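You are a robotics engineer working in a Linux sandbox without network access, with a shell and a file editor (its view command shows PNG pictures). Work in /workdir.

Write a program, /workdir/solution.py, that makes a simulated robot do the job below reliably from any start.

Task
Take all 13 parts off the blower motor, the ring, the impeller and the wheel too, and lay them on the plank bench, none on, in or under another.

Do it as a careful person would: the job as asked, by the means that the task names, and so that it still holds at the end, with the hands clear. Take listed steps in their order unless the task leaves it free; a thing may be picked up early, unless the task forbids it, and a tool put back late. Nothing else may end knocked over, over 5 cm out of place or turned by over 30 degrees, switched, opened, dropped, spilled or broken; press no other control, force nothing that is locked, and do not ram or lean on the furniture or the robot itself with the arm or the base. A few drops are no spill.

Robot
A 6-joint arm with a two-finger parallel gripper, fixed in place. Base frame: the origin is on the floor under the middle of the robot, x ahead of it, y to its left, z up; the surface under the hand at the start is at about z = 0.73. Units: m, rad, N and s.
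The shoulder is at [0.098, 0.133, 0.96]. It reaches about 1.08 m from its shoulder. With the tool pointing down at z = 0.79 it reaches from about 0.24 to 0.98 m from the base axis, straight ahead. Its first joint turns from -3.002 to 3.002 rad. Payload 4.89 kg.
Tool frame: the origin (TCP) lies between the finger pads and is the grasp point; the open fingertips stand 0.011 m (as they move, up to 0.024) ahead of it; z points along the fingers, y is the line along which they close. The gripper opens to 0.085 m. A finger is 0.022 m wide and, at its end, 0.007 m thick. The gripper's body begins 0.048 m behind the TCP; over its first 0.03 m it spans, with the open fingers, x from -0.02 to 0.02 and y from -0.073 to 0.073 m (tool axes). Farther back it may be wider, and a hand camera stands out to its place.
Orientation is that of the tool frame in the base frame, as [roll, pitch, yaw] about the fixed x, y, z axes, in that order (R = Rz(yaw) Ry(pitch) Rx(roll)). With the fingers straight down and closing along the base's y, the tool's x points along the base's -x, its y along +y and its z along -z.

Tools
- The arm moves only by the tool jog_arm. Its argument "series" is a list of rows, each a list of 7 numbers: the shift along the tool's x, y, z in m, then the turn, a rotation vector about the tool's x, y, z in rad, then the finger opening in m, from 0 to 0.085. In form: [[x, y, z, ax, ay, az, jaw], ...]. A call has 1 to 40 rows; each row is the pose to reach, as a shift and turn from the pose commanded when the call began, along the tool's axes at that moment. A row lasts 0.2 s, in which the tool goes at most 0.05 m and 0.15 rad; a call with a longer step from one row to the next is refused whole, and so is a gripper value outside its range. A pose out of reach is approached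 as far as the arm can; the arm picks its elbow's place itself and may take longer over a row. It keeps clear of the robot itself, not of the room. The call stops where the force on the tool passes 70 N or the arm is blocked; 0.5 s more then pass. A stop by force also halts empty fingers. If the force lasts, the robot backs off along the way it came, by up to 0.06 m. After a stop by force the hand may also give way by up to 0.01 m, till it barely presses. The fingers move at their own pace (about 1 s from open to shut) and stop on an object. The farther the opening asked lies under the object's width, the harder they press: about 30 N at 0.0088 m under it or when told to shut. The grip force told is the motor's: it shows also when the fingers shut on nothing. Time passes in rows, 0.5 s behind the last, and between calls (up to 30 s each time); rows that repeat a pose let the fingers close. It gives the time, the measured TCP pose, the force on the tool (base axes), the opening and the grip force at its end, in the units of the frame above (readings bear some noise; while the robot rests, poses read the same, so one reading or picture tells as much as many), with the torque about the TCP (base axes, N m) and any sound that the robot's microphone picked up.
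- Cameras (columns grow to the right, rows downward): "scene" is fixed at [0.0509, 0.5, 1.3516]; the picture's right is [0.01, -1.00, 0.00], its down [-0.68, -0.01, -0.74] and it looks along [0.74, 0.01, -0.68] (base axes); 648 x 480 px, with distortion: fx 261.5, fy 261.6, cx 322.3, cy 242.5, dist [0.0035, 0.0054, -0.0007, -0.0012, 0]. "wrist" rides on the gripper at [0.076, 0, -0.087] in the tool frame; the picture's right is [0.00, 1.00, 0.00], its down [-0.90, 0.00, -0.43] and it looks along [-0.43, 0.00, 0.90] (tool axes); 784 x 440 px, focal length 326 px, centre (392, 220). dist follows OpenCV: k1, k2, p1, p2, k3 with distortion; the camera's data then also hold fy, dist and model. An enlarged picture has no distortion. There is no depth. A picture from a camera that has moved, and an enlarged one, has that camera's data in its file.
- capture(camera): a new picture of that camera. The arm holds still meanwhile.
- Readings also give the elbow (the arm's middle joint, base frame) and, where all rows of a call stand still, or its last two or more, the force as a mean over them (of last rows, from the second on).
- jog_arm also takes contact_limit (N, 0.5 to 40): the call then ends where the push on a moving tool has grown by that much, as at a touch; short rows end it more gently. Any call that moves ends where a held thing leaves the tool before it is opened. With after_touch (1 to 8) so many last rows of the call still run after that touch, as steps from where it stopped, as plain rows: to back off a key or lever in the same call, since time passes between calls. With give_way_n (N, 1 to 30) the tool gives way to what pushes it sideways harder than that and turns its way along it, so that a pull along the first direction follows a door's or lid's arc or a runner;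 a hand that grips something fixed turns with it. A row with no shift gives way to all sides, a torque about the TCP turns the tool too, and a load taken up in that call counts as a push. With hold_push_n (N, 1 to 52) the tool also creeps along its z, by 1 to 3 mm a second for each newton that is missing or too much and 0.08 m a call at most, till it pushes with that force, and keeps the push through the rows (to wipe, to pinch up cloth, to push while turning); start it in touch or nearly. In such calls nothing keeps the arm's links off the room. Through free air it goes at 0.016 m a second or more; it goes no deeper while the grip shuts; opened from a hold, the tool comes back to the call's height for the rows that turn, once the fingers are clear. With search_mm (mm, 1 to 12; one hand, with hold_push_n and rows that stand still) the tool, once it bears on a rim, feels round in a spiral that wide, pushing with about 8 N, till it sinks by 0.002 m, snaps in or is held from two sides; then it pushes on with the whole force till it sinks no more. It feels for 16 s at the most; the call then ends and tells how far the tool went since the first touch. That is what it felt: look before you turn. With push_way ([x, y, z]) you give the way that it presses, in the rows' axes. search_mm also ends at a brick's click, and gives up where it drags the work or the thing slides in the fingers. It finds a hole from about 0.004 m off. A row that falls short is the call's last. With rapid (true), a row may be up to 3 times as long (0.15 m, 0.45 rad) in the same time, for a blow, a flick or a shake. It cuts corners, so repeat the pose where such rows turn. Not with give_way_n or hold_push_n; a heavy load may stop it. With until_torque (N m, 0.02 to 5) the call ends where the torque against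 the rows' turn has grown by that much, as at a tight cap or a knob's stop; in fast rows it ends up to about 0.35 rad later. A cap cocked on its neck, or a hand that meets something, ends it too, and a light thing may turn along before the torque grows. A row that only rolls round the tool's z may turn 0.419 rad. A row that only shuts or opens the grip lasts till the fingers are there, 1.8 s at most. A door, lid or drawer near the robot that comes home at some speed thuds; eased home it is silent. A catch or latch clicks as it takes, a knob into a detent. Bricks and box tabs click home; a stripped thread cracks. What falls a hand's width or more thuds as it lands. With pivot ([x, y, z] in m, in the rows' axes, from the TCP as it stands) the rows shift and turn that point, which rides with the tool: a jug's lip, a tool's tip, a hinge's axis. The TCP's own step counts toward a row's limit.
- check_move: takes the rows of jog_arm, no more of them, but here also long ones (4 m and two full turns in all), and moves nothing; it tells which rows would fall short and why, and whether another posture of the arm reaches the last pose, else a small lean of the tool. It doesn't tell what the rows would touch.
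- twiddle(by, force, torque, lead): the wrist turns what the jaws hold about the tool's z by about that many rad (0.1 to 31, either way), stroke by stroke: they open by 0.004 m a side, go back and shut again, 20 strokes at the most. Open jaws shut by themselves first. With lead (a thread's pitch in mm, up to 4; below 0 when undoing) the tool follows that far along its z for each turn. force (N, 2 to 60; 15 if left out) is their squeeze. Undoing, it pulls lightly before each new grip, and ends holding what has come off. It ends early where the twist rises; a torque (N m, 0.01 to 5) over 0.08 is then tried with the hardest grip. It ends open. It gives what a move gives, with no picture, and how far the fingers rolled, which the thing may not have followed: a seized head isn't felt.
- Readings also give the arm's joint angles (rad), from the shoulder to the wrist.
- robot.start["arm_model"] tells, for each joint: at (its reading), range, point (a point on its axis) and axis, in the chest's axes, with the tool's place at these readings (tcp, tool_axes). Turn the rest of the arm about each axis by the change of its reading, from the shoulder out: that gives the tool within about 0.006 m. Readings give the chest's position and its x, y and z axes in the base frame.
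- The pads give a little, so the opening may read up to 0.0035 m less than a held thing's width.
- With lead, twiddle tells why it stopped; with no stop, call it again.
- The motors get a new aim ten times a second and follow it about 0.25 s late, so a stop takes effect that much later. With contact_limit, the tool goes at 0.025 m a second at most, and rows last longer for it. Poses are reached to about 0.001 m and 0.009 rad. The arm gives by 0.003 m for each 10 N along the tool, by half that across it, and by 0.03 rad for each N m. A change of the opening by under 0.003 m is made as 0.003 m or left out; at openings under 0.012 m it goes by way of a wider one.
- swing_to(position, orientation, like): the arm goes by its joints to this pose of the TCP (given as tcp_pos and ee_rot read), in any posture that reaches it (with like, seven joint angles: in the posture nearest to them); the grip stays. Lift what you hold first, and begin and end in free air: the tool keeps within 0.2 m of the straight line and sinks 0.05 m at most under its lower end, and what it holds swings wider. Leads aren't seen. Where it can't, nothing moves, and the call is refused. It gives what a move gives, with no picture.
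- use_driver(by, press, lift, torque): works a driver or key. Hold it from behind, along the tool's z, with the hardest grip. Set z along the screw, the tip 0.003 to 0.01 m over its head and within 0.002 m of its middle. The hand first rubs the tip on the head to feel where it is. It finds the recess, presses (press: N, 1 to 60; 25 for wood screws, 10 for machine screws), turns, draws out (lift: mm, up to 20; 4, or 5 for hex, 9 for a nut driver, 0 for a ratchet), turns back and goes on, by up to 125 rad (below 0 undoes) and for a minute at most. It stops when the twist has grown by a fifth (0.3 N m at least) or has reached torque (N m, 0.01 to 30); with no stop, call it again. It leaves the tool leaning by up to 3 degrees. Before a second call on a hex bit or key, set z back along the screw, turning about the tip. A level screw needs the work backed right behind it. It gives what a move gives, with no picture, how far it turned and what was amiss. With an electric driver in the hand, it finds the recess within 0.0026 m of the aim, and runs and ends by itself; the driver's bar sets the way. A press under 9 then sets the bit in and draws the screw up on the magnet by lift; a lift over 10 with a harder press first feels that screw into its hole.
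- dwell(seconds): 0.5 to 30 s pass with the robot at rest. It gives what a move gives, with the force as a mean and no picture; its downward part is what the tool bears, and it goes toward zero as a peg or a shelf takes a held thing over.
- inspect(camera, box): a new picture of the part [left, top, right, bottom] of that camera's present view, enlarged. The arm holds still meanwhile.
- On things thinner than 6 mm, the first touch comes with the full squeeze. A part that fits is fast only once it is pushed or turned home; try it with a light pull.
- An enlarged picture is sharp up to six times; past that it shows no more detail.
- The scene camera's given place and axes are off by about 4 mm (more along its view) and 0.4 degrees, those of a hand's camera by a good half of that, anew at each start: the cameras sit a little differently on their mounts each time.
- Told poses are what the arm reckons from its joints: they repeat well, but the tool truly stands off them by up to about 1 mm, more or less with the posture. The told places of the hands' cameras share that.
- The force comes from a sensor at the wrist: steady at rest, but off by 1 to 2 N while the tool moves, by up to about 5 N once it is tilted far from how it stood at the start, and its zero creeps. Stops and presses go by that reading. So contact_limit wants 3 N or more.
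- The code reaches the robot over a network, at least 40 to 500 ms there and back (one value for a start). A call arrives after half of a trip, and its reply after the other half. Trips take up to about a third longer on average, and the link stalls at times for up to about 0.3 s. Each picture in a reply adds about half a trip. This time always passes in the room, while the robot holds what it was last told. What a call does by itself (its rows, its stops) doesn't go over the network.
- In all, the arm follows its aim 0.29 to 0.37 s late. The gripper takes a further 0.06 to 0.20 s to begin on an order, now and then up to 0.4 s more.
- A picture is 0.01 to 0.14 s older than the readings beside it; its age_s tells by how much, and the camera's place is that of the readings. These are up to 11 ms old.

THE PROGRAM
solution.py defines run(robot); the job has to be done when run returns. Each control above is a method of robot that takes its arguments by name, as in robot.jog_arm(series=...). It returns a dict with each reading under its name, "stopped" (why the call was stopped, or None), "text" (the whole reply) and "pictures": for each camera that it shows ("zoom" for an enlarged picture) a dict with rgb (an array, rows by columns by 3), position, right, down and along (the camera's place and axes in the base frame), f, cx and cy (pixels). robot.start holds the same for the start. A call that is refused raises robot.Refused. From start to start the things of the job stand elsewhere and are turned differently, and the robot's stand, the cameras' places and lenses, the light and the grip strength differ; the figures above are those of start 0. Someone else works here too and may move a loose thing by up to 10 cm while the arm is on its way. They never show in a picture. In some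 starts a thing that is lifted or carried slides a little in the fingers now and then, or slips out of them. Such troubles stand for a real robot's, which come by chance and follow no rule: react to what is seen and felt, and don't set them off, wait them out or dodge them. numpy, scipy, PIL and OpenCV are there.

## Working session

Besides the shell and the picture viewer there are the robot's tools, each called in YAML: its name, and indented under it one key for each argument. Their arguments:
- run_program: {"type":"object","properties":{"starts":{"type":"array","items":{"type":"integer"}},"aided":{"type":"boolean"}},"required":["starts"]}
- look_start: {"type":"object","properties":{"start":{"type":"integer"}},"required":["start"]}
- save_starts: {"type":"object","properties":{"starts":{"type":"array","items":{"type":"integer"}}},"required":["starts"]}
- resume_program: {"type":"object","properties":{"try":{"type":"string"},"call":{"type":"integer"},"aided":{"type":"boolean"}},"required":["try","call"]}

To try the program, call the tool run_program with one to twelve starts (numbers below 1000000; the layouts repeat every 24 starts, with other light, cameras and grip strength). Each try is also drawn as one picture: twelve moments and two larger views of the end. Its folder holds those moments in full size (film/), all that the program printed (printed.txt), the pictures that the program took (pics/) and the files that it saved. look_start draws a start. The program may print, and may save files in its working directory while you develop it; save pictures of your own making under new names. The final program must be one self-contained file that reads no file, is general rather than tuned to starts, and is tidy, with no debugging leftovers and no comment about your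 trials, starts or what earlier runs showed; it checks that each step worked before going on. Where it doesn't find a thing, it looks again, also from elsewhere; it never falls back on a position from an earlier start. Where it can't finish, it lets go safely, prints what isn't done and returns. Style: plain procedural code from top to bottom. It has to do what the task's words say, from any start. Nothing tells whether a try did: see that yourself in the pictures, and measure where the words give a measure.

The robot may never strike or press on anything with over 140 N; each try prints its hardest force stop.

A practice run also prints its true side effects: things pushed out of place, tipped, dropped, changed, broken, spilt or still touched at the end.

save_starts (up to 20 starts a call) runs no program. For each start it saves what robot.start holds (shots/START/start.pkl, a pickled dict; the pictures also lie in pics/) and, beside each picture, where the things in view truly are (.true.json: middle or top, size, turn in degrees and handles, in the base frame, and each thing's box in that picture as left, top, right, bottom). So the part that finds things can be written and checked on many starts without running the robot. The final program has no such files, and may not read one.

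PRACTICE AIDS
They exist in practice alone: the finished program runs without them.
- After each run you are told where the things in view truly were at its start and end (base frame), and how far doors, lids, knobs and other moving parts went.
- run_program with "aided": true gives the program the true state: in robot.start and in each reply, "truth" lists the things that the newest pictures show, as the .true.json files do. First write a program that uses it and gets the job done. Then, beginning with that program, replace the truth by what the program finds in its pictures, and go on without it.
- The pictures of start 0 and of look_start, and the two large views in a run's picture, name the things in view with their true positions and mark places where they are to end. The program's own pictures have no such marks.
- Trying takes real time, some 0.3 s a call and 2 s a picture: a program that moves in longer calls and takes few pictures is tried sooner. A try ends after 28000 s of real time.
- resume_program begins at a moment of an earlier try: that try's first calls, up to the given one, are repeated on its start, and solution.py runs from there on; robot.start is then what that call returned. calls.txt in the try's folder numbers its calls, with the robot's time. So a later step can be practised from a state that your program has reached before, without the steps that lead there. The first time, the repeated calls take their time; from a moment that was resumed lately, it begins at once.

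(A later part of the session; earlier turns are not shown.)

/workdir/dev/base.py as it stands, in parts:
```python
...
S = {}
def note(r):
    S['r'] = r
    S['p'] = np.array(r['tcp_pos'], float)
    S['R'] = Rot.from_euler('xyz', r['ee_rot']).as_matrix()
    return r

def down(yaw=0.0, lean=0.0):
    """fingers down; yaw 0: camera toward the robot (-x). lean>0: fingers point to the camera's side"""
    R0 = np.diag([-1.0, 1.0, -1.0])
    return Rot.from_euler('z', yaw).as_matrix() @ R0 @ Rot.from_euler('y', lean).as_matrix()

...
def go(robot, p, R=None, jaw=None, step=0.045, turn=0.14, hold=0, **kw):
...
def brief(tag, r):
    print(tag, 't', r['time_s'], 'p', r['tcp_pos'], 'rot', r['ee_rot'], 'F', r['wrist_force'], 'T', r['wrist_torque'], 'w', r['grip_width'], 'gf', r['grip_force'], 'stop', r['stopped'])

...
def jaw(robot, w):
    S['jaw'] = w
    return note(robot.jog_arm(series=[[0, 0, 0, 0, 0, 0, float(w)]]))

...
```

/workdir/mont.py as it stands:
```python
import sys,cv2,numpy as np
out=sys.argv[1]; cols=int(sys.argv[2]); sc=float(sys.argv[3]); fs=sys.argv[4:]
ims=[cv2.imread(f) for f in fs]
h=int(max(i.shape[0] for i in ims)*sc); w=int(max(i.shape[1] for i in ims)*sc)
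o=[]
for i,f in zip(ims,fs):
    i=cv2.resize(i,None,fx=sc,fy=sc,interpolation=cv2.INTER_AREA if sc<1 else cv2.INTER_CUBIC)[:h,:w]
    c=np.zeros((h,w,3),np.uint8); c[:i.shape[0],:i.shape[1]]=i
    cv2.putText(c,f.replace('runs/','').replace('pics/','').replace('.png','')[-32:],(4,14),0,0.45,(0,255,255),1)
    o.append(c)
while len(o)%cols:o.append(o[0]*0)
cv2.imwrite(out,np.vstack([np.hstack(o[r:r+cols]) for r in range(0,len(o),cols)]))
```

resume_program:
  try: "runs/005_start9"
  call: 76
  aided: true

```text
start 9: the program ran to its end; ended at 260 s after 19 calls; force stops 0; side effects: none; picture: runs/006_start9/film.png
truly, at the start (base frame, m): plank bench top [0.65, -0.19, 0.73], turned -90.0 degrees; burnt wire ring middle [0.68, 0.3, 0.777], turned -90.0 degrees; round stator middle [0.68, 0.3, 0.805], turned -90.0 degrees; aluminium end bell middle [0.68, 0.3, 0.841], turned -90.0 degrees; bell screw middle [0.68, 0.26, 0.842], turned -90.0 degrees; black impeller middle [0.68, 0.3, 0.872], turned -90.0 degrees; rusty belt wheel middle [0.68, 0.3, 0.887], turned -90.0 degrees; old white capacitor middle [0.646, 0.362, 0.787], turned -90.0 degrees; beige connector block middle [0.644, 0.238, 0.776], turned -90.0 degrees; cross screwdriver middle [0.641, -0.022, 0.745], turned 78.0 degrees
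truly, at the end (base frame, m): plank bench top [0.65, -0.19, 0.73], turned -90.0 degrees; burnt wire ring middle [0.68, 0.3, 0.777], turned -90.0 degrees; round stator middle [0.68, 0.3, 0.805], turned -90.0 degrees; cage rotor middle [0.68, 0.299, 0.837], turned -96.0 degrees; aluminium end bell middle [0.68, 0.3, 0.841], turned -90.0 degrees; bell screw middle [0.68, 0.339, 0.842], turned -88.0 degrees; bell screw middle [0.68, 0.261, 0.843], turned -131.0 degrees; black impeller middle [0.499, 0.33, 0.737], turned -90.0 degrees; rusty belt wheel middle [0.5, 0.451, 0.738], turned -90.0 degrees; old white capacitor middle [0.5, 0.209, 0.752], turned -91.0 degrees; beige connector block middle [0.5, 0.11, 0.741], turned -90.0 degrees; cross screwdriver middle [0.641, -0.022, 0.745], turned 78.0 degrees
p stopped in row 19: the force on the tool changed by as much as was asked; the commanded pose now lies on the row's line, as far along as the tool got
grip t 137.3 p [0.6801, 0.2611, 0.8703] rot [3.137, 0.009, -1.574] F [-2.9, 0.3, -0.5] T [-0.09, -0.03, 0.03] w 0.0104 gf 26.0 stop None
--- tw | time_s: 152.4 | tcp_pos: [0.6801, 0.2608, 0.8706] | ee_rot: [3.14, 0.012, -1.122] | wrist_force: [-0.4, 0.3, -0.2] | mean force: [-0.28, 0.46, -0.16] | wrist_torque: [-0.06, -0.06, 0.02] | grip_width: 0.0172 | grip_force: 0.0 | joint angles: [0.194, 0.562, 0.0, 1.564, 2.121, 1.56, -1.826] | elbow: [0.2809, 0.0498, 1.3199] | chest position: [0.0002, 0.0, 0.9602] | chest axes: [[1.0, 0.0, 0.0], [0.0, 1.0, 0.0], [0.0, 0.0, 1.0]] | fingers rolled: -1.501 | strokes: 2
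[('bell screw', [0.68, 0.26, 0.843], -5.0, [0.835, 0.85], 0), ('cross screwdriver', [0.641, -0.022, 0.745], 78.0, [0.73, 0.761], 0)]
--- tw | time_s: 250.9 | tcp_pos: [0.6838, 0.2692, 0.8784] | ee_rot: [-3.088, 0.005, -0.489] | wrist_force: [-0.6, 0.3, -0.3] | mean force: [-0.34, 0.17, -0.03] | wrist_torque: [-0.03, -0.08, 0.01] | grip_width: 0.0 | grip_force: 20.1 | joint angles: [0.192, 0.552, 0.0, 1.569, 2.15, 1.525, -2.459] | elbow: [0.277, 0.049, 1.3222] | chest position: [0.0002, 0.0, 0.9602] | chest axes: [[1.0, 0.0, 0.0], [0.0, 1.0, 0.0], [0.0, 0.0, 1.0]] | fingers rolled: -4.014 | strokes: 3 | stopped: the grip shut on nothing
[('bell screw', [0.68, 0.339, 0.842], -88.0, [0.835, 0.85], 0), ('bell screw', [0.68, 0.261, 0.843], -131.0, [0.836, 0.851], 0), ('cross screwdriver', [0.641, -0.022, 0.745], 78.0, [0.73, 0.761], 0)]
SEE [('plank bench', None, [2.16, 0.78], None, None), ('burnt wire ring', [0.68, 0.3, 0.777], [0.047, 0.047, 0.013], [0.771, 0.784], 0), ('round stator', [0.68, 0.3, 0.805], [0.058, 0.058, 0.04], [0.785, 0.825], 0), ('cage rotor', [0.68, 0.299, 0.837], [0.032, 0.032, 0.12], [0.777, 0.897], 0), ('aluminium end bell', [0.68, 0.3, 0.841], [0.095, 0.062, 0.032], [0.825, 0.857], 0), ('bell screw', [0.68, 0.261, 0.843], [0.011, 0.011, 0.015], [0.836, 0.851], 0), ('black impeller', [0.499, 0.33, 0.737], [0.056, 0.056, 0.014], [0.73, 0.744], 0), ('rusty belt wheel', [0.5, 0.451, 0.738], [0.034, 0.034, 0.016], [0.73, 0.746], 0), ('old white capacitor', [0.5, 0.209, 0.752], [0.026, 0.026, 0.044], [0.73, 0.774], 0), ('beige connector block', [0.5, 0.11, 0.741], [0.03, 0.018, 0.022], [0.73, 0.752], 0), ('cross screwdriver', [0.641, -0.022, 0.745], [0.204, 0.034, 0.031], [0.73, 0.761], 0)]
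```

```bash
cd /workdir; head -4 runs/006_start9/printed.txt | cut -c1-200; python3 mont.py pics/a.png 2 0.8 $(ls runs/006_start9/pics/*zoom*.png | tail -5)
```

```text
down t 123.6 p [0.6803, 0.2607, 0.8854] rot [-3.141, -0.003, -1.574] F [-0.1, 0.4, 0.0] T [-0.06, -0.02, 0.03] w 0.0032 gf 0.1 stop None
touch head t 127.4 p [0.6797, 0.2601, 0.8738] rot [-3.141, -0.003, -1.574] F [-0.2, 0.8, 0.4] T [-0.11, -0.04, 0.03] w 0.0032 gf 0.0 stop stopped in row 15: the force on the tool changed by as much as
touch ear t 134.4 p [0.6797, 0.2605, 0.8701] rot [-3.142, -0.004, -1.574] F [-0.3, 0.4, 0.5] T [-0.06, -0.06, 0.03] w 0.0132 gf 0.1 stop stopped in row 19: the force on the tool changed by as much as 
grip t 137.3 p [0.6801, 0.2611, 0.8703] rot [3.137, 0.009, -1.574] F [-2.9, 0.3, -0.5] T [-0.09, -0.03, 0.03] w 0.0104 gf 26.0 stop None
```

View /workdir/pics/a.png

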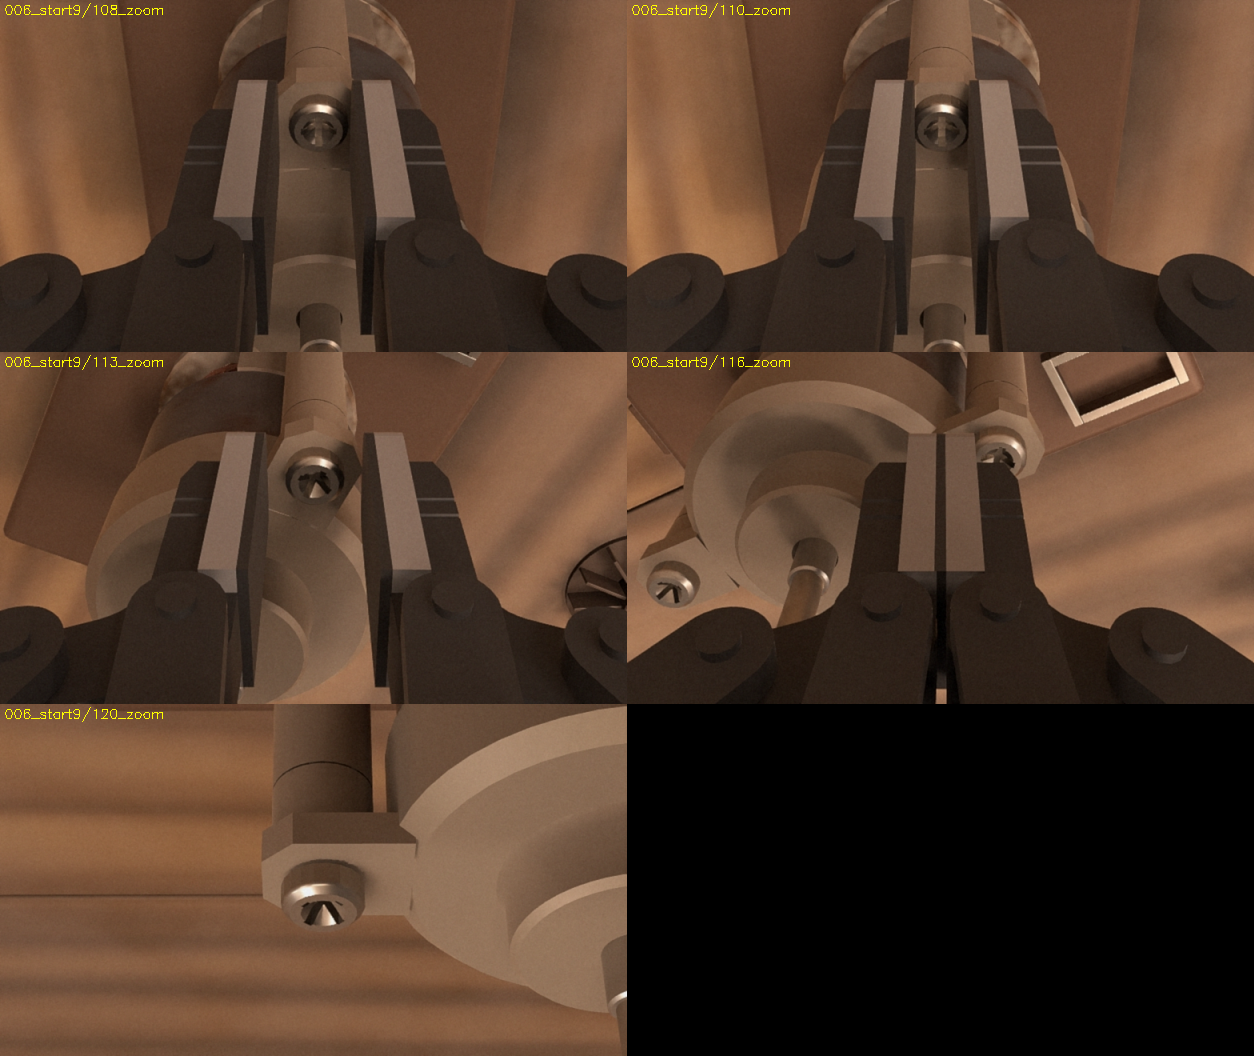

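View /workdir/runs/006_start9/film.png

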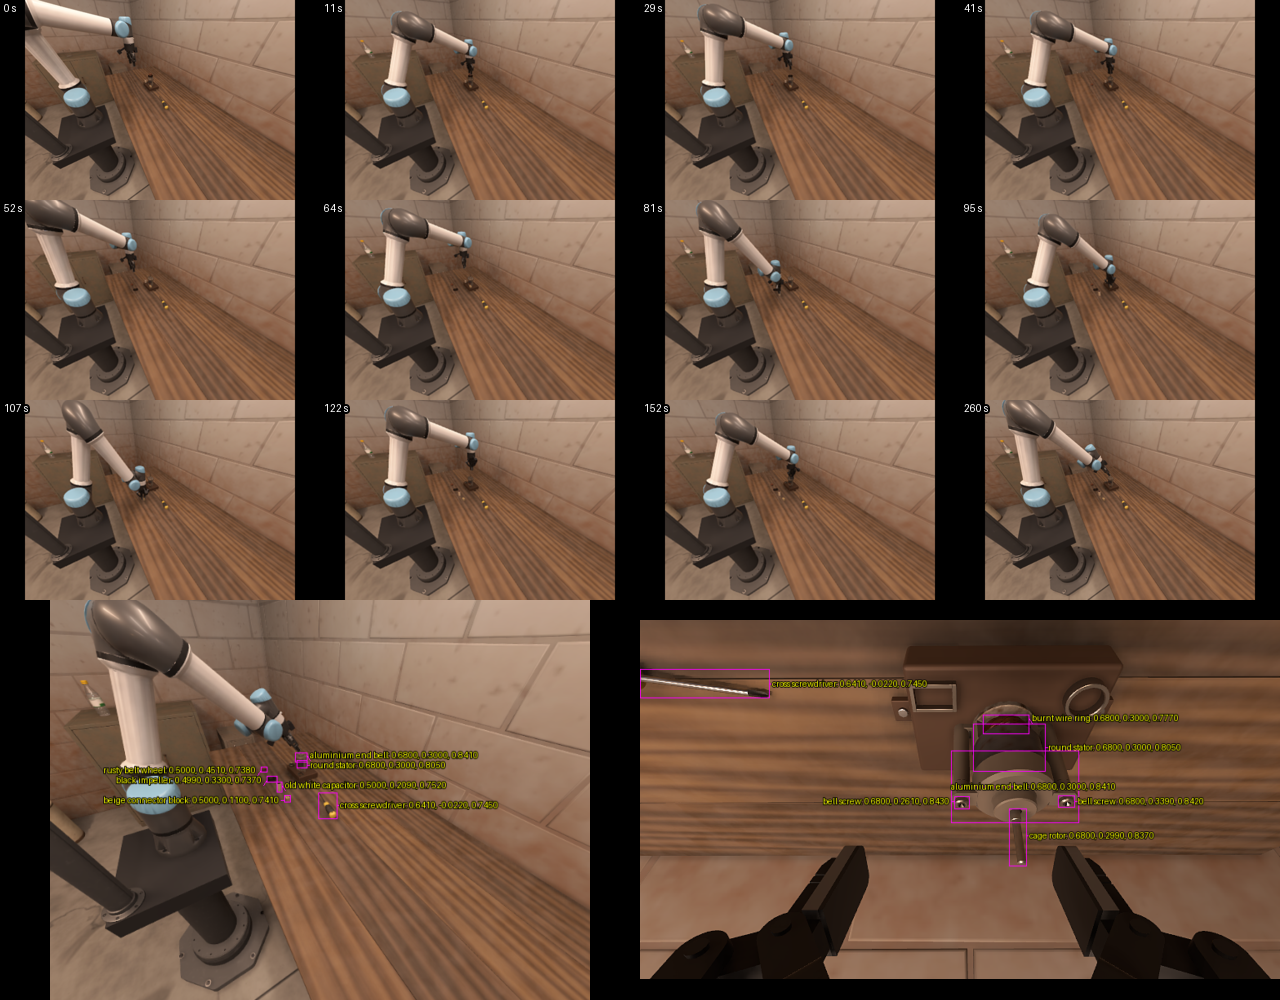

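```bash
cd /workdir; cat >> dev/base.py <<'E'

def things(r, key=''):
    return [(n['name'], n.get('centre'), n.get('size'), n.get('yaw'), n.get('foot_top_z'), n.get('tilt')) for n in r.get('truth', []) if key in n['name'] and 'bench' not in n['name']]
E
cat > dev/e4.py <<'E'
def run(robot):
    r = note(robot.start); S['jaw'] = 0.085
    m = np.array([0.68, 0.3, 0])
    for side in (-1, 1):
        xy = m + [0, side * 0.0395, 0]
        y0 = -side * np.pi / 2
        A = 0.7
        go(robot, [S['p'][0], S['p'][1], 0.97])
        go(robot, [xy[0], xy[1], 0.97], down(0), jaw=0.017)
        go(robot, [xy[0], xy[1], 0.97], down(y0 - A), jaw=0.017)
        brief('down', go(robot, [xy[0], xy[1], 0.878], step=0.02))
        brief('touch ear', go(robot, [xy[0], xy[1], 0.86], step=0.001, contact_limit=3))
        z = S['p'][2] + 0.0008
        for k in range(24):
            go(robot, [xy[0], xy[1], z], down(y0 - A), jaw=0.017, hold=1)
            brief('grip', jaw(robot, 0.0))
            z += 0.001 * 2 * A / 6.283
            brief('turn', go(robot, [xy[0], xy[1], z], down(y0 + A), hold=2))
            if k > 6 and k % 2:
                r = go(robot, [xy[0], xy[1], z + 0.002], down(y0 + A), hold=3, step=0.001)
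                brief('pull', r)
                if r['wrist_force'][2] > -2:
                    break
                go(robot, [xy[0], xy[1], z], down(y0 + A), hold=1, step=0.001)
            jaw(robot, 0.017)
            if k % 2 == 0: print(k, things(robot.capture(camera='wrist'), 'bell screw'))
        for dz in (0.004, 0.008, 0.02):
            brief('out', go(robot, [xy[0], xy[1], z + dz], down(y0 + A), hold=2, step=0.002))
        go(robot, [xy[0], xy[1], 0.97], down(0))
        print(things(robot.inspect(camera='wrist', box=[292, 220, 492, 380]), 'bell screw'))
        spot = (0.58, 0.45 if side > 0 else 0.17)
        go(robot, [spot[0], spot[1], 0.97])
        go(robot, [spot[0], spot[1], 0.775])
        brief('touch', go(robot, [spot[0], spot[1], 0.75], step=0.002, contact_limit=4))
        jaw(robot, 0.03)
        go(robot, [spot[0], spot[1], 0.8])
        print(things(robot.inspect(camera='wrist', box=[292, 160, 492, 320]), 'bell screw'))
    go(robot, [spot[0], spot[1], 0.97])
E
cat dev/base.py dev/e4.py > solution.py
```

```text
(no output)
```

resume_program:
  try: "runs/005_start9"
  call: 76
  aided: true

```text
start 9: the program ran to its end; ended at 664 s after 250 calls; force stops 0; side effects: none; picture: runs/007_start9/film.png
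truly, at the start (base frame, m): plank bench top [0.65, -0.19, 0.73], turned -90.0 degrees; burnt wire ring middle [0.68, 0.3, 0.777], turned -90.0 degrees; round stator middle [0.68, 0.3, 0.805], turned -90.0 degrees; aluminium end bell middle [0.68, 0.3, 0.841], turned -90.0 degrees; bell screw middle [0.68, 0.26, 0.842], turned -90.0 degrees; black impeller middle [0.68, 0.3, 0.872], turned -90.0 degrees; rusty belt wheel middle [0.68, 0.3, 0.887], turned -90.0 degrees; old white capacitor middle [0.646, 0.362, 0.787], turned -90.0 degrees; beige connector block middle [0.644, 0.238, 0.776], turned -90.0 degrees; cross screwdriver middle [0.641, -0.022, 0.745], turned 78.0 degrees
truly, at the end (base frame, m): plank bench top [0.65, -0.19, 0.73], turned -90.0 degrees; burnt wire ring middle [0.68, 0.3, 0.777], turned -90.0 degrees; round stator middle [0.68, 0.3, 0.805], turned -90.0 degrees; cage rotor middle [0.68, 0.3, 0.837], turned -90.0 degrees; aluminium end bell middle [0.68, 0.3, 0.841], turned -90.0 degrees; bell screw middle [0.68, 0.34, 0.846], turned -100.0 degrees; bell screw middle [0.68, 0.26, 0.846], turned -20.0 degrees; black impeller middle [0.499, 0.33, 0.737], turned -90.0 degrees; rusty belt wheel middle [0.5, 0.451, 0.738], turned -90.0 degrees; old white capacitor middle [0.5, 0.209, 0.752], turned -91.0 degrees; beige connector block middle [0.5, 0.11, 0.741], turned -90.0 degrees
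.3 stop None
pull t 591.3 p [0.6801, 0.3396, 0.8737] rot [3.138, 0.002, 2.27] F [3.1, 2.9, -11.5] T [0.08, -0.12, 0.01] w 0.0104 gf 26.2 stop None
grip t 599.1 p [0.6793, 0.3385, 0.8831] rot [-3.134, 0.003, 0.866] F [0.0, -0.1, -0.3] T [0.01, 0.0, -0.01] w 0.0 gf 19.0 stop None
turn t 602.6 p [0.6802, 0.3396, 0.877] rot [-3.136, 0.007, 2.278] F [-1.2, -0.5, 4.4] T [0.0, -0.03, 0.02] w 0.0 gf 15.8 stop None
20 [('bell screw', [0.68, 0.34, 0.846], [0.011, 0.011, 0.015], 75.0, [0.838, 0.853], 0)]
grip t 609.6 p [0.6799, 0.3396, 0.8747] rot [-3.14, -0.003, 0.864] F [0.1, -0.2, 0.0] T [0.01, 0.01, 0.02] w 0.0104 gf 25.8 stop None
turn t 613.1 p [0.6802, 0.3396, 0.8749] rot [-3.14, -0.002, 2.269] F [0.0, 0.3, 0.4] T [-0.04, -0.03, 0.02] w 0.0104 gf 25.5 stop None
pull t 615.2 p [0.6802, 0.3396, 0.8749] rot [-3.138, -0.004, 2.269] F [-0.3, -0.2, -8.8] T [-0.01, -0.04, 0.03] w 0.0104 gf 26.3 stop None
grip t 623.4 p [0.6794, 0.3395, 0.8801] rot [3.14, 0.0, 0.878] F [0.2, -0.1, -0.1] T [0.0, 0.04, 0.01] w 0.0 gf 18.6 stop None
turn t 626.7 p [0.6805, 0.3392, 0.8774] rot [3.138, 0.0, 2.271] F [-0.6, -0.1, 4.0] T [0.05, -0.04, 0.0] w 0.0 gf 16.3 stop None
22 [('bell screw', [0.68, 0.339, 0.846], [0.011, 0.011, 0.015], -180.0, [0.839, 0.854], 0)]
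grip t 633.7 p [0.6797, 0.3395, 0.8745] rot [3.14, 0.0, 0.862] F [-0.3, 0.2, 0.2] T [-0.01, 0.0, 0.03] w 0.0108 gf 25.7 stop None
turn t 637.2 p [0.6803, 0.3395, 0.8748] rot [-3.14, 0.0, 2.271] F [-0.4, 0.2, -2.3] T [-0.02, -0.08, 0.05] w 0.0108 gf 25.8 stop None
pull t 639.5 p [0.6803, 0.3396, 0.8748] rot [-3.14, 0.002, 2.269] F [2.7, -1.0, -10.1] T [0.0, -0.14, 0.03] w 0.0108 gf 25.8 stop None
out t 645.2 p [0.6793, 0.3401, 0.8858] rot [3.142, 0.0, 2.276] F [0.0, -0.4, 0.0] T [0.06, 0.01, 0.01] w 0.0172 gf 0.0 stop None
out t 646.7 p [0.6796, 0.3391, 0.8842] rot [3.141, 0.0, 2.267] F [-0.5, -0.5, -0.1] T [0.06, -0.07, 0.0] w 0.0172 gf 0.1 stop None
out t 649.4 p [0.68, 0.3398, 0.8964] rot [-3.141, 0.0, 2.276] F [-0.2, -0.6, -0.1] T [0.09, -0.01, 0.0] w 0.0172 gf 0.1 stop None
[('bell screw', [0.68, 0.34, 0.846], [0.011, 0.011, 0.015], -100.0, [0.839, 0.854], 0)]
touch t 658.9 p [0.5803, 0.4503, 0.7543] rot [-3.141, 0.0, -3.141] F [-0.1, 0.1, 1.0] T [-0.05, -0.02, 0.03] w 0.0172 gf 0.1 stop stopped in row 13: the force on the tool changed by as much as was asked; the commanded pose now lies on the row's line, as far along as the tool got
[('bell screw', [0.68, 0.34, 0.846], [0.011, 0.011, 0.015], -100.0, [0.839, 0.854], 0)]
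```

```bash
cd /workdir; head -70 runs/007_start9/printed.txt | cut -c1-130 | sed 's/rot \[[^]]*\]//'
```

```text
down t 124.3 p [0.6806, 0.2599, 0.878]  F [-0.3, 0.5, 0.3] T [-0.08, -0.04, 0.0] w 0.0168 gf 0.1 stop No
touch ear t 127.5 p [0.6807, 0.2603, 0.8702]  F [-0.4, 0.5, 0.4] T [-0.05, -0.07, 0.03] w 0.0168 gf 0.2 
grip t 130.2 p [0.6796, 0.2603, 0.8704]  F [1.7, -1.2, -0.3] T [-0.11, -0.12, 0.02] w 0.0108 gf 25.8 st
turn t 133.5 p [0.6804, 0.2601, 0.871]  F [3.0, -1.3, -0.1] T [-0.08, -0.12, -0.02] w 0.0104 gf 26.2 st
0 [('bell screw', [0.68, 0.34, 0.842], [0.011, 0.011, 0.015], -90.0, [0.835, 0.85], 0), ('bell screw', [0.68, 0.26, 0.843], [0.011
grip t 139.9 p [0.6802, 0.2608, 0.8707]  F [-2.6, 1.7, 0.1] T [0.0, 0.0, -0.01] w 0.0104 gf 25.9 stop No
turn t 144.1 p [0.6803, 0.2607, 0.8709]  F [2.1, 2.9, -2.8] T [-0.16, -0.05, 0.02] w 0.0104 gf 25.8 stop N
grip t 151.5 p [0.6799, 0.2603, 0.8741]  F [-0.3, 0.5, 2.1] T [-0.03, 0.0, 0.03] w 0.0 gf 16.0 stop Non
turn t 154.8 p [0.6804, 0.2603, 0.8743]  F [0.4, -1.1, 8.3] T [-0.08, -0.05, 0.01] w 0.0 gf 16.5 stop N
2 [('bell screw', [0.68, 0.339, 0.842], [0.011, 0.011, 0.015], -90.0, [0.835, 0.85], 0), ('bell screw', [0.68, 0.26, 0.843], [0.01
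grip t 161.6 p [0.6794, 0.26, 0.8703]  F [-1.9, 0.2, 7.4] T [-0.03, -0.05, 0.01] w 0.0104 gf 25.7 stop 
turn t 165.1 p [0.6808, 0.2601, 0.8704]  F [1.7, 0.0, 3.3] T [-0.16, -0.07, 0.03] w 0.0104 gf 26.0 stop 
grip t 171.1 p [0.6802, 0.2608, 0.8709]  F [0.7, -0.4, -0.4] T [-0.08, -0.08, 0.03] w 0.0104 gf 26.7 st
turn t 175.5 p [0.68, 0.2609, 0.8712]  F [0.2, -0.1, -3.5] T [-0.06, 0.01, 0.01] w 0.0104 gf 26.2 stop N
4 [('bell screw', [0.68, 0.339, 0.842], [0.011, 0.011, 0.015], -90.0, [0.835, 0.85], 0), ('bell screw', [0.68, 0.261, 0.843], [0.0
grip t 183.0 p [0.6799, 0.2605, 0.8723]  F [-0.6, 0.7, -0.3] T [-0.05, 0.02, 0.02] w 0.0104 gf 26.1 stop
turn t 186.5 p [0.6802, 0.2606, 0.8725]  F [-0.4, 0.4, -0.2] T [-0.05, -0.09, 0.03] w 0.0104 gf 26.0 stop
grip t 192.6 p [0.6801, 0.2609, 0.8721]  F [-1.8, 0.7, 0.3] T [-0.03, -0.07, 0.01] w 0.0104 gf 25.8 sto
turn t 195.9 p [0.68, 0.2607, 0.8724]  F [-3.5, 2.2, 0.0] T [0.0, 0.07, 0.02] w 0.0104 gf 25.5 stop No
6 [('bell screw', [0.68, 0.339, 0.842], [0.011, 0.011, 0.015], -90.0, [0.835, 0.85], 0), ('bell screw', [0.68, 0.261, 0.844], [0.0
grip t 202.1 p [0.6801, 0.2608, 0.8726]  F [-1.0, 1.2, -0.3] T [-0.12, -0.11, 0.02] w 0.0108 gf 25.7 sto
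turn t 205.4 p [0.6801, 0.2605, 0.8724]  F [1.4, 3.0, -0.4] T [-0.09, -0.05, -0.01] w 0.0108 gf 25.8 st
pull t 207.5 p [0.6801, 0.2607, 0.8724]  F [2.3, 4.0, -4.4] T [-0.01, -0.12, 0.0] w 0.0108 gf 25.9 stop 
grip t 215.9 p [0.6792, 0.2597, 0.8758]  F [-0.6, 0.6, -0.1] T [-0.09, -0.08, 0.01] w 0.0 gf 18.5 stop No
turn t 219.4 p [0.68, 0.2599, 0.8756]  F [-1.4, 0.3, 7.0] T [-0.06, -0.07, 0.01] w 0.0 gf 15.5 stop None
8 [('bell screw', [0.68, 0.339, 0.842], [0.011, 0.011, 0.015], -90.0, [0.835, 0.85], 0), ('bell screw', [0.68, 0.261, 0.844], [0.0
grip t 226.4 p [0.6803, 0.2608, 0.8706]  F [-0.7, 0.6, 0.2] T [-0.11, -0.02, 0.02] w 0.0108 gf 25.6 stop 
turn t 229.9 p [0.6803, 0.2608, 0.8709]  F [-0.4, 0.2, -5.7] T [-0.03, -0.01, 0.01] w 0.0104 gf 25.5 stop N
pull t 232.4 p [0.6803, 0.2608, 0.8711]  F [2.7, 2.8, -15.4] T [-0.03, -0.09, 0.01] w 0.0104 gf 26.2 st
grip t 240.8 p [0.6794, 0.2602, 0.88]  F [-0.2, 0.4, -0.6] T [-0.08, -0.02, 0.0] w 0.0 gf 18.6 stop None
turn t 244.2 p [0.6799, 0.26, 0.8757]  F [-0.1, 0.2, 4.4] T [-0.06, 0.01, 0.03] w 0.0 gf 16.2 stop None
10 [('bell screw', [0.68, 0.339, 0.842], [0.011, 0.011, 0.015], -90.0, [0.835, 0.85], 0), ('bell screw', [0.68, 0.261, 0.845], [0.
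grip t 251.0 p [0.6798, 0.2606, 0.8711]  F [-0.1, 0.4, 0.2] T [-0.04, 0.0, -0.01] w 0.0104 gf 26.3 sto
turn t 254.3 p [0.6803, 0.2606, 0.8713]  F [2.9, -0.8, -3.9] T [-0.04, -0.03, 0.01] w 0.0104 gf 25.7 st
pull t 256.8 p [0.6803, 0.2606, 0.8715]  F [5.1, 0.0, -14.1] T [-0.08, -0.14, 0.0] w 0.0104 gf 26.0 stop
grip t 265.8 p [0.6792, 0.2603, 0.8815]  F [0.2, 0.0, -0.3] T [0.0, 0.04, 0.0] w 0.0 gf 19.4 stop None
turn t 269.3 p [0.6803, 0.2607, 0.8761]  F [-0.7, 0.0, 4.4] T [-0.01, 0.05, 0.02] w 0.0 gf 15.6 stop N
12 [('bell screw', [0.68, 0.339, 0.842], [0.011, 0.011, 0.015], -90.0, [0.835, 0.85], 0), ('bell screw', [0.68, 0.26, 0.845], [0.0
grip t 276.3 p [0.6797, 0.2604, 0.8718]  F [-1.1, 1.5, -0.3] T [0.0, 0.06, 0.02] w 0.0104 gf 25.8 stop 
turn t 279.7 p [0.6804, 0.2603, 0.8721]  F [0.3, 0.0, -5.2] T [-0.07, -0.01, 0.03] w 0.0104 gf 26.0 stop
pull t 282.2 p [0.6801, 0.2604, 0.8728]  F [-0.6, -0.2, -14.0] T [-0.06, 0.03, 0.03] w 0.0104 gf 25.6 s
grip t 290.6 p [0.6797, 0.2607, 0.8795]  F [0.0, 0.0, -0.4] T [-0.01, -0.03, 0.0] w 0.0 gf 18.7 stop None
turn t 294.1 p [0.6795, 0.2604, 0.8762]  F [-0.6, -0.3, 4.9] T [-0.02, 0.0, 0.02] w 0.0 gf 16.1 stop No
14 [('bell screw', [0.68, 0.339, 0.842], [0.011, 0.011, 0.015], -90.0, [0.835, 0.85], 0), ('bell screw', [0.68, 0.261, 0.845], [0.
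grip t 301.1 p [0.6796, 0.2604, 0.8726]  F [-0.4, 1.0, 0.3] T [-0.02, 0.03, 0.01] w 0.0104 gf 25.9 stop Non
turn t 304.6 p [0.6802, 0.2605, 0.8729]  F [0.6, 0.0, -3.3] T [0.0, 0.05, 0.03] w 0.0104 gf 25.7 stop N
pull t 306.9 p [0.6803, 0.2602, 0.8735]  F [-0.2, -0.6, -12.6] T [-0.03, 0.06, 0.04] w 0.0104 gf 26.1 st
grip t 315.3 p [0.6795, 0.2605, 0.8798]  F [0.2, 0.1, 0.0] T [-0.02, 0.04, 0.02] w 0.0 gf 19.1 stop None
turn t 318.8 p [0.6797, 0.2608, 0.8767]  F [-0.2, 0.1, 2.6] T [-0.01, 0.04, 0.02] w 0.0 gf 16.6 stop No
16 [('bell screw', [0.68, 0.339, 0.842], [0.011, 0.011, 0.015], -90.0, [0.835, 0.85], 0), ('bell screw', [0.68, 0.261, 0.845], [0.
grip t 325.0 p [0.6801, 0.2611, 0.8765]  F [-0.2, 0.2, 3.3] T [-0.06, 0.09, 0.01] w 0.0 gf 16.1 stop Non
turn t 328.5 p [0.6801, 0.2609, 0.8767]  F [-2.7, 1.2, 7.0] T [-0.04, 0.12, 0.02] w 0.0 gf 16.1 stop Non
pull t 330.1 p [0.6803, 0.2608, 0.8767]  F [-1.1, 3.5, 6.5] T [0.03, 0.1, 0.0] w 0.0 gf 16.3 stop None
out t 331.8 p [0.6799, 0.2601, 0.8768]  F [1.0, 1.5, 2.2] T [0.01, 0.04, 0.01] w 0.0 gf 16.1 stop None
out t 332.9 p [0.6795, 0.2597, 0.8799]  F [0.0, 0.5, -0.5] T [-0.08, 0.02, 0.01] w 0.0 gf 20.7 stop stop
out t 335.9 p [0.6803, 0.2608, 0.8945]  F [0.1, 0.2, -0.6] T [-0.04, 0.04, 0.01] w 0.0 gf 21.2 stop None
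[('bell screw', [0.68, 0.26, 0.846], [0.011, 0.011, 0.015], -20.0, [0.838, 0.853], 0)]
touch t 347.3 p [0.5803, 0.1692, 0.7536]  F [0.3, 0.4, 0.6] T [-0.06, 0.0, 0.03] w 0.0 gf 20.8 stop stoppe
[('bell screw', [0.68, 0.26, 0.846], [0.011, 0.011, 0.015], -20.0, [0.838, 0.853], 0)]
down t 360.6 p [0.68, 0.3392, 0.8776]  F [0.4, 0.3, 0.1] T [-0.06, 0.07, 0.03] w 0.0168 gf 0.1 stop None
touch ear t 363.4 p [0.6798, 0.3391, 0.8701]  F [0.0, 0.4, 0.8] T [-0.06, 0.0, 0.02] w 0.0168 gf 0.1 stop s
grip t 366.2 p [0.6802, 0.3398, 0.8708]  F [-0.3, 0.5, 0.3] T [-0.03, 0.03, 0.01] w 0.0108 gf 25.5 stop Non
turn t 369.5 p [0.6799, 0.3399, 0.871]  F [1.6, 2.9, -0.1] T [0.03, -0.02, 0.02] w 0.0104 gf 25.6 stop Non
0 [('bell screw', [0.68, 0.339, 0.843], [0.011, 0.011, 0.015], -23.0, [0.835, 0.85], 0)]
grip t 375.6 p [0.6797, 0.3393, 0.8711]  F [0.3, -0.1, 0.1] T [-0.04, -0.01, 0.01] w 0.0104 gf 25.7 stop N
turn t 379.1 p [0.6804, 0.3394, 0.8713]  F [0.3, 0.5, -0.1] T [-0.04, 0.03, 0.0] w 0.0104 gf 25.4 stop No
grip t 385.4 p [0.6799, 0.3396, 0.8711]  F [-1.2, 0.9, 0.0] T [-0.02, 0.01, -0.02] w 0.0104 gf 25.9 stop 
turn t 389.6 p [0.6803, 0.3396, 0.8713]  F [0.2, 0.3, -2.6] T [-0.04, -0.02, 0.02] w 0.0104 gf 25.9 stop
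2 [('bell screw', [0.68, 0.34, 0.843], [0.011, 0.011, 0.015], 138.0, [0.835, 0.85], 0)]
grip t 396.6 p [0.6801, 0.3397, 0.8714]  F [0.3, 0.0, -0.1] T [-0.03, 0.0, 0.06] w 0.0104 gf 26.6 stop Non
```

```bash
cd /workdir; cat > dev/base.py <<'E'
import numpy as np, cv2, pickle, time
from scipy.spatial.transform import Rotation as Rot

S = {}

def measured(r):
    return np.array(r['tcp_pos'], float), Rot.from_euler('xyz', r['ee_rot']).as_matrix()

def begin(robot):
    r = robot.start
    if 'tcp_pos' not in r: r = robot.dwell(seconds=0.5)
    S['p'], S['R'] = measured(r)
    S['jaw'] = min(0.085, r['grip_width']); S['n'] = 1
    return r

def down(yaw=0.0, lean=0.0):
    R0 = np.diag([-1.0, 1.0, -1.0])
    return Rot.from_euler('z', yaw).as_matrix() @ R0 @ Rot.from_euler('y', lean).as_matrix()

def send(robot, poses, **kw):
    for i in range(0, len(poses), 40):
        part = poses[i:i + 40]
        p0, R0 = S['p'], S['R']
        rows = [[*(R0.T @ (p - p0)).tolist(), *Rot.from_matrix(R0.T @ R).as_rotvec().tolist(), float(w)] for p, R, w in part]
        r = robot.jog_arm(series=rows, **kw)
        pm, Rm = measured(r)
        S['m'] = pm
        if r['stopped'] or 'out of reach' in r['text']:
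            line = [(p0, R0, S['jaw'])] + part
            best = None
            for (a, Ra, wa), (b, Rb, wb) in zip(line, line[1:]):
                t = np.clip((pm - a) @ (b - a) / max((b - a) @ (b - a), 1e-12), 0, 1)
                q = a + t * (b - a)
                Rq = Ra @ Rot.from_rotvec(t * Rot.from_matrix(Ra.T @ Rb).as_rotvec()).as_matrix()
                e = np.linalg.norm(q - pm) + 0.05 * Rot.from_matrix(Rq.T @ Rm).magnitude()
                if best is None or e < best[0]: best = (e, q, Rq, wb)
            if best[0] < 0.003: S['p'], S['R'], S['jaw'] = best[1:]
            else: S['p'], S['R'], S['jaw'] = pm, Rm, best[3]; S['n'] = 1
            return r
        S['p'], S['R'], S['jaw'] = part[-1]
        S['e'] = (np.round(1000 * (pm - S['p']), 1), np.round(1000 * Rot.from_matrix(Rm @ S['R'].T).as_rotvec(), 0))
        if np.linalg.norm(r['wrist_force']) < 1.5:
            S['n'] = min(S['n'] + 1, 8)
            g = 1 / S['n']
            S['p'] = S['p'] + g * (pm - S['p'])
            S['R'] = Rot.from_rotvec(g * Rot.from_matrix(Rm @ S['R'].T).as_rotvec()).as_matrix() @ S['R']
    return r

def leg(poses, p=None, R=None, w=None, step=0.045, turn=0.14, hold=0):
    a, Ra, wa = poses[-1] if poses else (S['p'], S['R'], S['jaw'])
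    p = a if p is None else np.array([x if y is None else y for x, y in zip(a, p)], float)
    R = Ra if R is None else R
    w = wa if w is None else w
    v = Rot.from_matrix(Ra.T @ R).as_rotvec()
    n = int(max(1, np.ceil(np.linalg.norm(p - a) / step), np.ceil(np.linalg.norm(v) / turn)))
    poses += [(a + (p - a) * k / n, Ra @ Rot.from_rotvec(v * k / n).as_matrix(), w) for k in range(1, n + 1)]
    poses += [poses[-1]] * hold
    return poses

def go(robot, p=None, R=None, w=None, step=0.045, turn=0.14, hold=0, **kw):
    return send(robot, leg([], p, R, w, step, turn, hold), **kw)

def show(tag, r):
    print('---', tag, '|', r['text'].replace('\n', ' | '))

def brief(tag, r):
    print(tag, 't', r['time_s'], 'p', r['tcp_pos'], 'e', *S.get('e', ()), 'F', r['wrist_force'], 'T', r['wrist_torque'], 'w', r['grip_width'], 'gf', r['grip_force'], (r['stopped'] or '')[:70], r.get('sound', ''))
    return r

def look_pose(target, dist, yaw, pitch):
    lean = np.radians(pitch) - np.radians(64.5)
    R = down(yaw, lean)
    along = R @ np.array([-0.4305, 0, 0.9026])
    cam = np.asarray(target) - along * dist
    return cam - R @ np.array([0.076, 0, -0.087]), R

def tip_ahead(w):
    return 0.011 + np.sqrt(0.0575**2 - (0.037 - (0.085 - w) / 2)**2) - 0.044

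def things(r, key=''):
    return [(n['name'], n.get('centre'), n.get('size'), n.get('yaw'), n.get('foot_top_z'), n.get('tilt')) for n in r.get('truth', []) if key in n['name'] and 'bench' not in n['name']]

def travel(robot, p, R, w=None, z=0.97):
    z = max(z, p[2])
    P = leg([], [None, None, max(z, S['p'][2])])
    leg(P, [p[0], p[1], z], R, w)
    leg(P, p, step=0.03, hold=1)
    return send(robot, P)

def peek(robot, target, yaw=0, pitch=90, dist=0.2, half=110):
    p, R = look_pose(target, dist, yaw, pitch)
    travel(robot, p, R, 0.085)
    r = robot.inspect(camera='wrist', box=[392 - half, 220 - int(half * .56), 392 + half, 220 + int(half * .56)])
    print('SEE', things(r))
    return r

def pull_off(robot, xy, ztip, width, yaw, lift, spot, zfoot, opening=None, zup=1.0):
    R = down(yaw)
    opening = min(0.085, width + 0.02) if opening is None else opening
    z = ztip + tip_ahead(width)
    brief('down', travel(robot, [xy[0], xy[1], z], R, opening))
    brief('grip', go(robot, w=0.0))
    for dz in lift:
        brief('lift %.3f' % dz, go(robot, [xy[0], xy[1], z + dz], R, step=0.004, hold=1))
    brief('up', go(robot, [xy[0], xy[1], max(zup, z + lift[-1])], R, hold=2))
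    r = robot.capture(camera='wrist')
    print('SEE', things(r))
    travel(robot, [spot[0], spot[1], z - zfoot + 0.73 + 0.02], R, z=S['p'][2])
    brief('touch', go(robot, [spot[0], spot[1], z - zfoot + 0.73 - 0.005], R, step=0.002, contact_limit=4))
    brief('open', go(robot, w=opening))
    go(robot, [spot[0], spot[1], 0.97], R)
E
cat > dev/e4.py <<'E'
def run(robot):
    begin(robot)
    m = np.array([0.68, 0.3, 0])
    for side in (-1, 1):
        xy = m + [0, side * 0.0395, 0]
        y0 = -side * np.pi / 2
        A = 0.75
        travel(robot, [xy[0], xy[1], 0.97], down(0), 0.016)
        brief('down', travel(robot, [xy[0], xy[1], 0.878], down(y0 - A)))
        brief('touch ear', go(robot, [xy[0], xy[1], 0.86], step=0.001, contact_limit=3))
        z = S['p'][2] + 0.0007
        for k in range(10):
            P = leg([], [xy[0], xy[1], z])
            for j in range(2):
                leg(P, R=down(y0 - A), turn=0.4, hold=1)
                leg(P, w=0.0)
                leg(P, R=down(y0 + A), turn=0.4, hold=1)
                if j == 0: leg(P, w=0.016)
            brief('turn', send(robot, P))
            z += 0.001 * 4 * A / 6.283
            r = go(robot, [xy[0], xy[1], z + 0.002], hold=3, step=0.001)
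            brief('pull', r)
            print(k, things(robot.capture(camera='wrist'), 'bell screw'))
            if r['wrist_force'][2] > -2 and k > 2:
                break
            send(robot, leg(leg([], [xy[0], xy[1], z], hold=1), w=0.016))
        for dz in (0.004, 0.008, 0.02):
            brief('out', go(robot, [xy[0], xy[1], z + dz], hold=2, step=0.002))
        travel(robot, [xy[0], xy[1], 0.97], down(0))
        print(things(robot.inspect(camera='wrist', box=[292, 220, 492, 380]), 'bell screw'))
        spot = (0.58, 0.45 if side > 0 else 0.17)
        travel(robot, [spot[0], spot[1], 0.775], down(0))
        brief('touch', go(robot, [spot[0], spot[1], 0.75], step=0.002, contact_limit=4))
        go(robot, w=0.03)
        go(robot, [spot[0], spot[1], 0.8])
        print(things(robot.inspect(camera='wrist', box=[292, 160, 492, 320]), 'bell screw'))
    go(robot, [spot[0], spot[1], 0.97])
E
cat dev/base.py dev/e4.py > solution.py
```

```text
(no output)
```

resume_program:
  try: "runs/005_start9"
  call: 76
  aided: true

```text
start 9: the program ran to its end; ended at 416 s after 107 calls; force stops 0; side effects: none; picture: runs/008_start9/film.png
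truly, at the start (base frame, m): plank bench top [0.65, -0.19, 0.73], turned -90.0 degrees; burnt wire ring middle [0.68, 0.3, 0.777], turned -90.0 degrees; round stator middle [0.68, 0.3, 0.805], turned -90.0 degrees; aluminium end bell middle [0.68, 0.3, 0.841], turned -90.0 degrees; bell screw middle [0.68, 0.26, 0.842], turned -90.0 degrees; black impeller middle [0.68, 0.3, 0.872], turned -90.0 degrees; rusty belt wheel middle [0.68, 0.3, 0.887], turned -90.0 degrees; old white capacitor middle [0.646, 0.362, 0.787], turned -90.0 degrees; beige connector block middle [0.644, 0.238, 0.776], turned -90.0 degrees; cross screwdriver middle [0.641, -0.022, 0.745], turned 78.0 degrees
truly, at the end (base frame, m): plank bench top [0.65, -0.19, 0.73], turned -90.0 degrees; burnt wire ring middle [0.68, 0.3, 0.777], turned -90.0 degrees; round stator middle [0.68, 0.3, 0.805], turned -90.0 degrees; cage rotor middle [0.68, 0.3, 0.837], turned -90.0 degrees; aluminium end bell middle [0.68, 0.3, 0.841], turned -90.0 degrees; bell screw middle [0.68, 0.34, 0.847], turned -179.0 degrees; bell screw middle [0.68, 0.261, 0.847], turned 173.0 degrees; black impeller middle [0.499, 0.33, 0.737], turned -90.0 degrees; rusty belt wheel middle [0.5, 0.451, 0.738], turned -90.0 degrees; old white capacitor middle [0.5, 0.209, 0.752], turned -91.0 degrees; beige connector block middle [0.5, 0.11, 0.741], turned -90.0 degrees
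96, 0.874] e [0.1 0.1 0.6] [-1.  1. -1.] F [0.0, 0.1, 2.2] T [-0.03, 0.05, 0.02] w 0.0104 gf 26.2  
pull t 344.4 p [0.6801, 0.3396, 0.874] e [ 0.1  0.1 -1.9] [-1.  1. -1.] F [0.3, 0.3, -5.9] T [-0.05, 0.04, 0.04] w 0.0104 gf 26.3  
5 [('bell screw', [0.68, 0.34, 0.845], [0.011, 0.011, 0.015], -143.0, [0.838, 0.853], 0)]
turn t 354.6 p [0.6802, 0.3396, 0.8741] e [0.2 0.1 0.2] [-2.  0. -1.] F [0.9, 0.5, 0.2] T [-0.08, 0.05, 0.04] w 0.0104 gf 26.1  
pull t 356.7 p [0.6802, 0.3396, 0.8741] e [ 0.2  0.1 -2.2] [-2. -0. -3.] F [0.0, 0.2, -6.0] T [-0.06, -0.01, 0.03] w 0.0104 gf 26.2  
6 [('bell screw', [0.68, 0.34, 0.846], [0.011, 0.011, 0.015], 24.0, [0.838, 0.853], 0)]
turn t 366.4 p [0.6802, 0.3394, 0.8745] e [ 0.2 -0.1  0.2] [-0.  2.  2.] F [0.5, 0.5, 0.0] T [-0.04, 0.02, 0.0] w 0.0104 gf 25.8  
pull t 368.5 p [0.6803, 0.3394, 0.8745] e [ 0.3 -0.1 -2.3] [-1.  4. -0.] F [0.0, 0.1, -5.9] T [-0.05, -0.01, 0.02] w 0.0104 gf 25.4  
7 [('bell screw', [0.68, 0.34, 0.846], [0.011, 0.011, 0.015], -165.0, [0.839, 0.854], 0)]
turn t 377.9 p [0.6801, 0.3396, 0.8747] e [ 0.1  0.1 -0.1] [-0.  5. -1.] F [0.1, 0.1, 0.1] T [-0.01, 0.0, 0.02] w 0.0108 gf 25.7  
pull t 380.0 p [0.6802, 0.3396, 0.8747] e [ 0.2  0.1 -2.6] [-0.  4. -3.] F [0.4, 0.0, -8.7] T [0.01, 0.01, 0.02] w 0.0104 gf 25.2  
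8 [('bell screw', [0.68, 0.34, 0.847], [0.011, 0.011, 0.015], 8.0, [0.839, 0.854], 0)]
turn t 390.5 p [0.6801, 0.3398, 0.875] e [ 0.1  0.3 -0.3] [0. 3. 2.] F [0.0, 0.6, 0.3] T [-0.06, -0.07, 0.0] w 0.0108 gf 26.3  
pull t 392.6 p [0.6801, 0.3398, 0.875] e [ 0.1  0.3 -2.8] [ 0.  2. -0.] F [-0.4, 0.2, -5.9] T [-0.06, -0.05, 0.04] w 0.0108 gf 26.3  
9 [('bell screw', [0.68, 0.339, 0.847], [0.011, 0.011, 0.015], -179.0, [0.84, 0.855], 0)]
out t 397.0 p [0.6802, 0.3397, 0.8799] e [0.2 0.2 0.1] [ 0.  2. -0.] F [-0.1, 0.7, -0.3] T [-0.11, 0.01, -0.01] w 0.0164 gf 0.1  
out t 398.7 p [0.6801, 0.3397, 0.8836] e [ 0.1  0.2 -0.2] [ 0.  2. -0.] F [-0.1, 0.2, -0.3] T [-0.03, -0.01, 0.0] w 0.0164 gf 0.0  
out t 401.3 p [0.6801, 0.3392, 0.8957] e [ 0.1 -0.3 -0.1] [ 0.  1. -0.] F [-0.1, 0.1, -0.4] T [-0.04, 0.0, 0.0] w 0.0164 gf 0.0  
[('bell screw', [0.68, 0.34, 0.847], [0.011, 0.011, 0.015], -179.0, [0.84, 0.855], 0)]
touch t 411.5 p [0.5799, 0.4499, 0.7542] e [ 0.  -0.2 -0.4] [ 6. -2. -4.] F [-0.1, 0.2, 0.5] T [-0.02, -0.04, 0.05] w 0.0164 gf 0.1 stopped in row 13: the force on the tool changed by as much as was ask 
[('bell screw', [0.68, 0.34, 0.847], [0.011, 0.011, 0.015], -179.0, [0.84, 0.855], 0)]
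```

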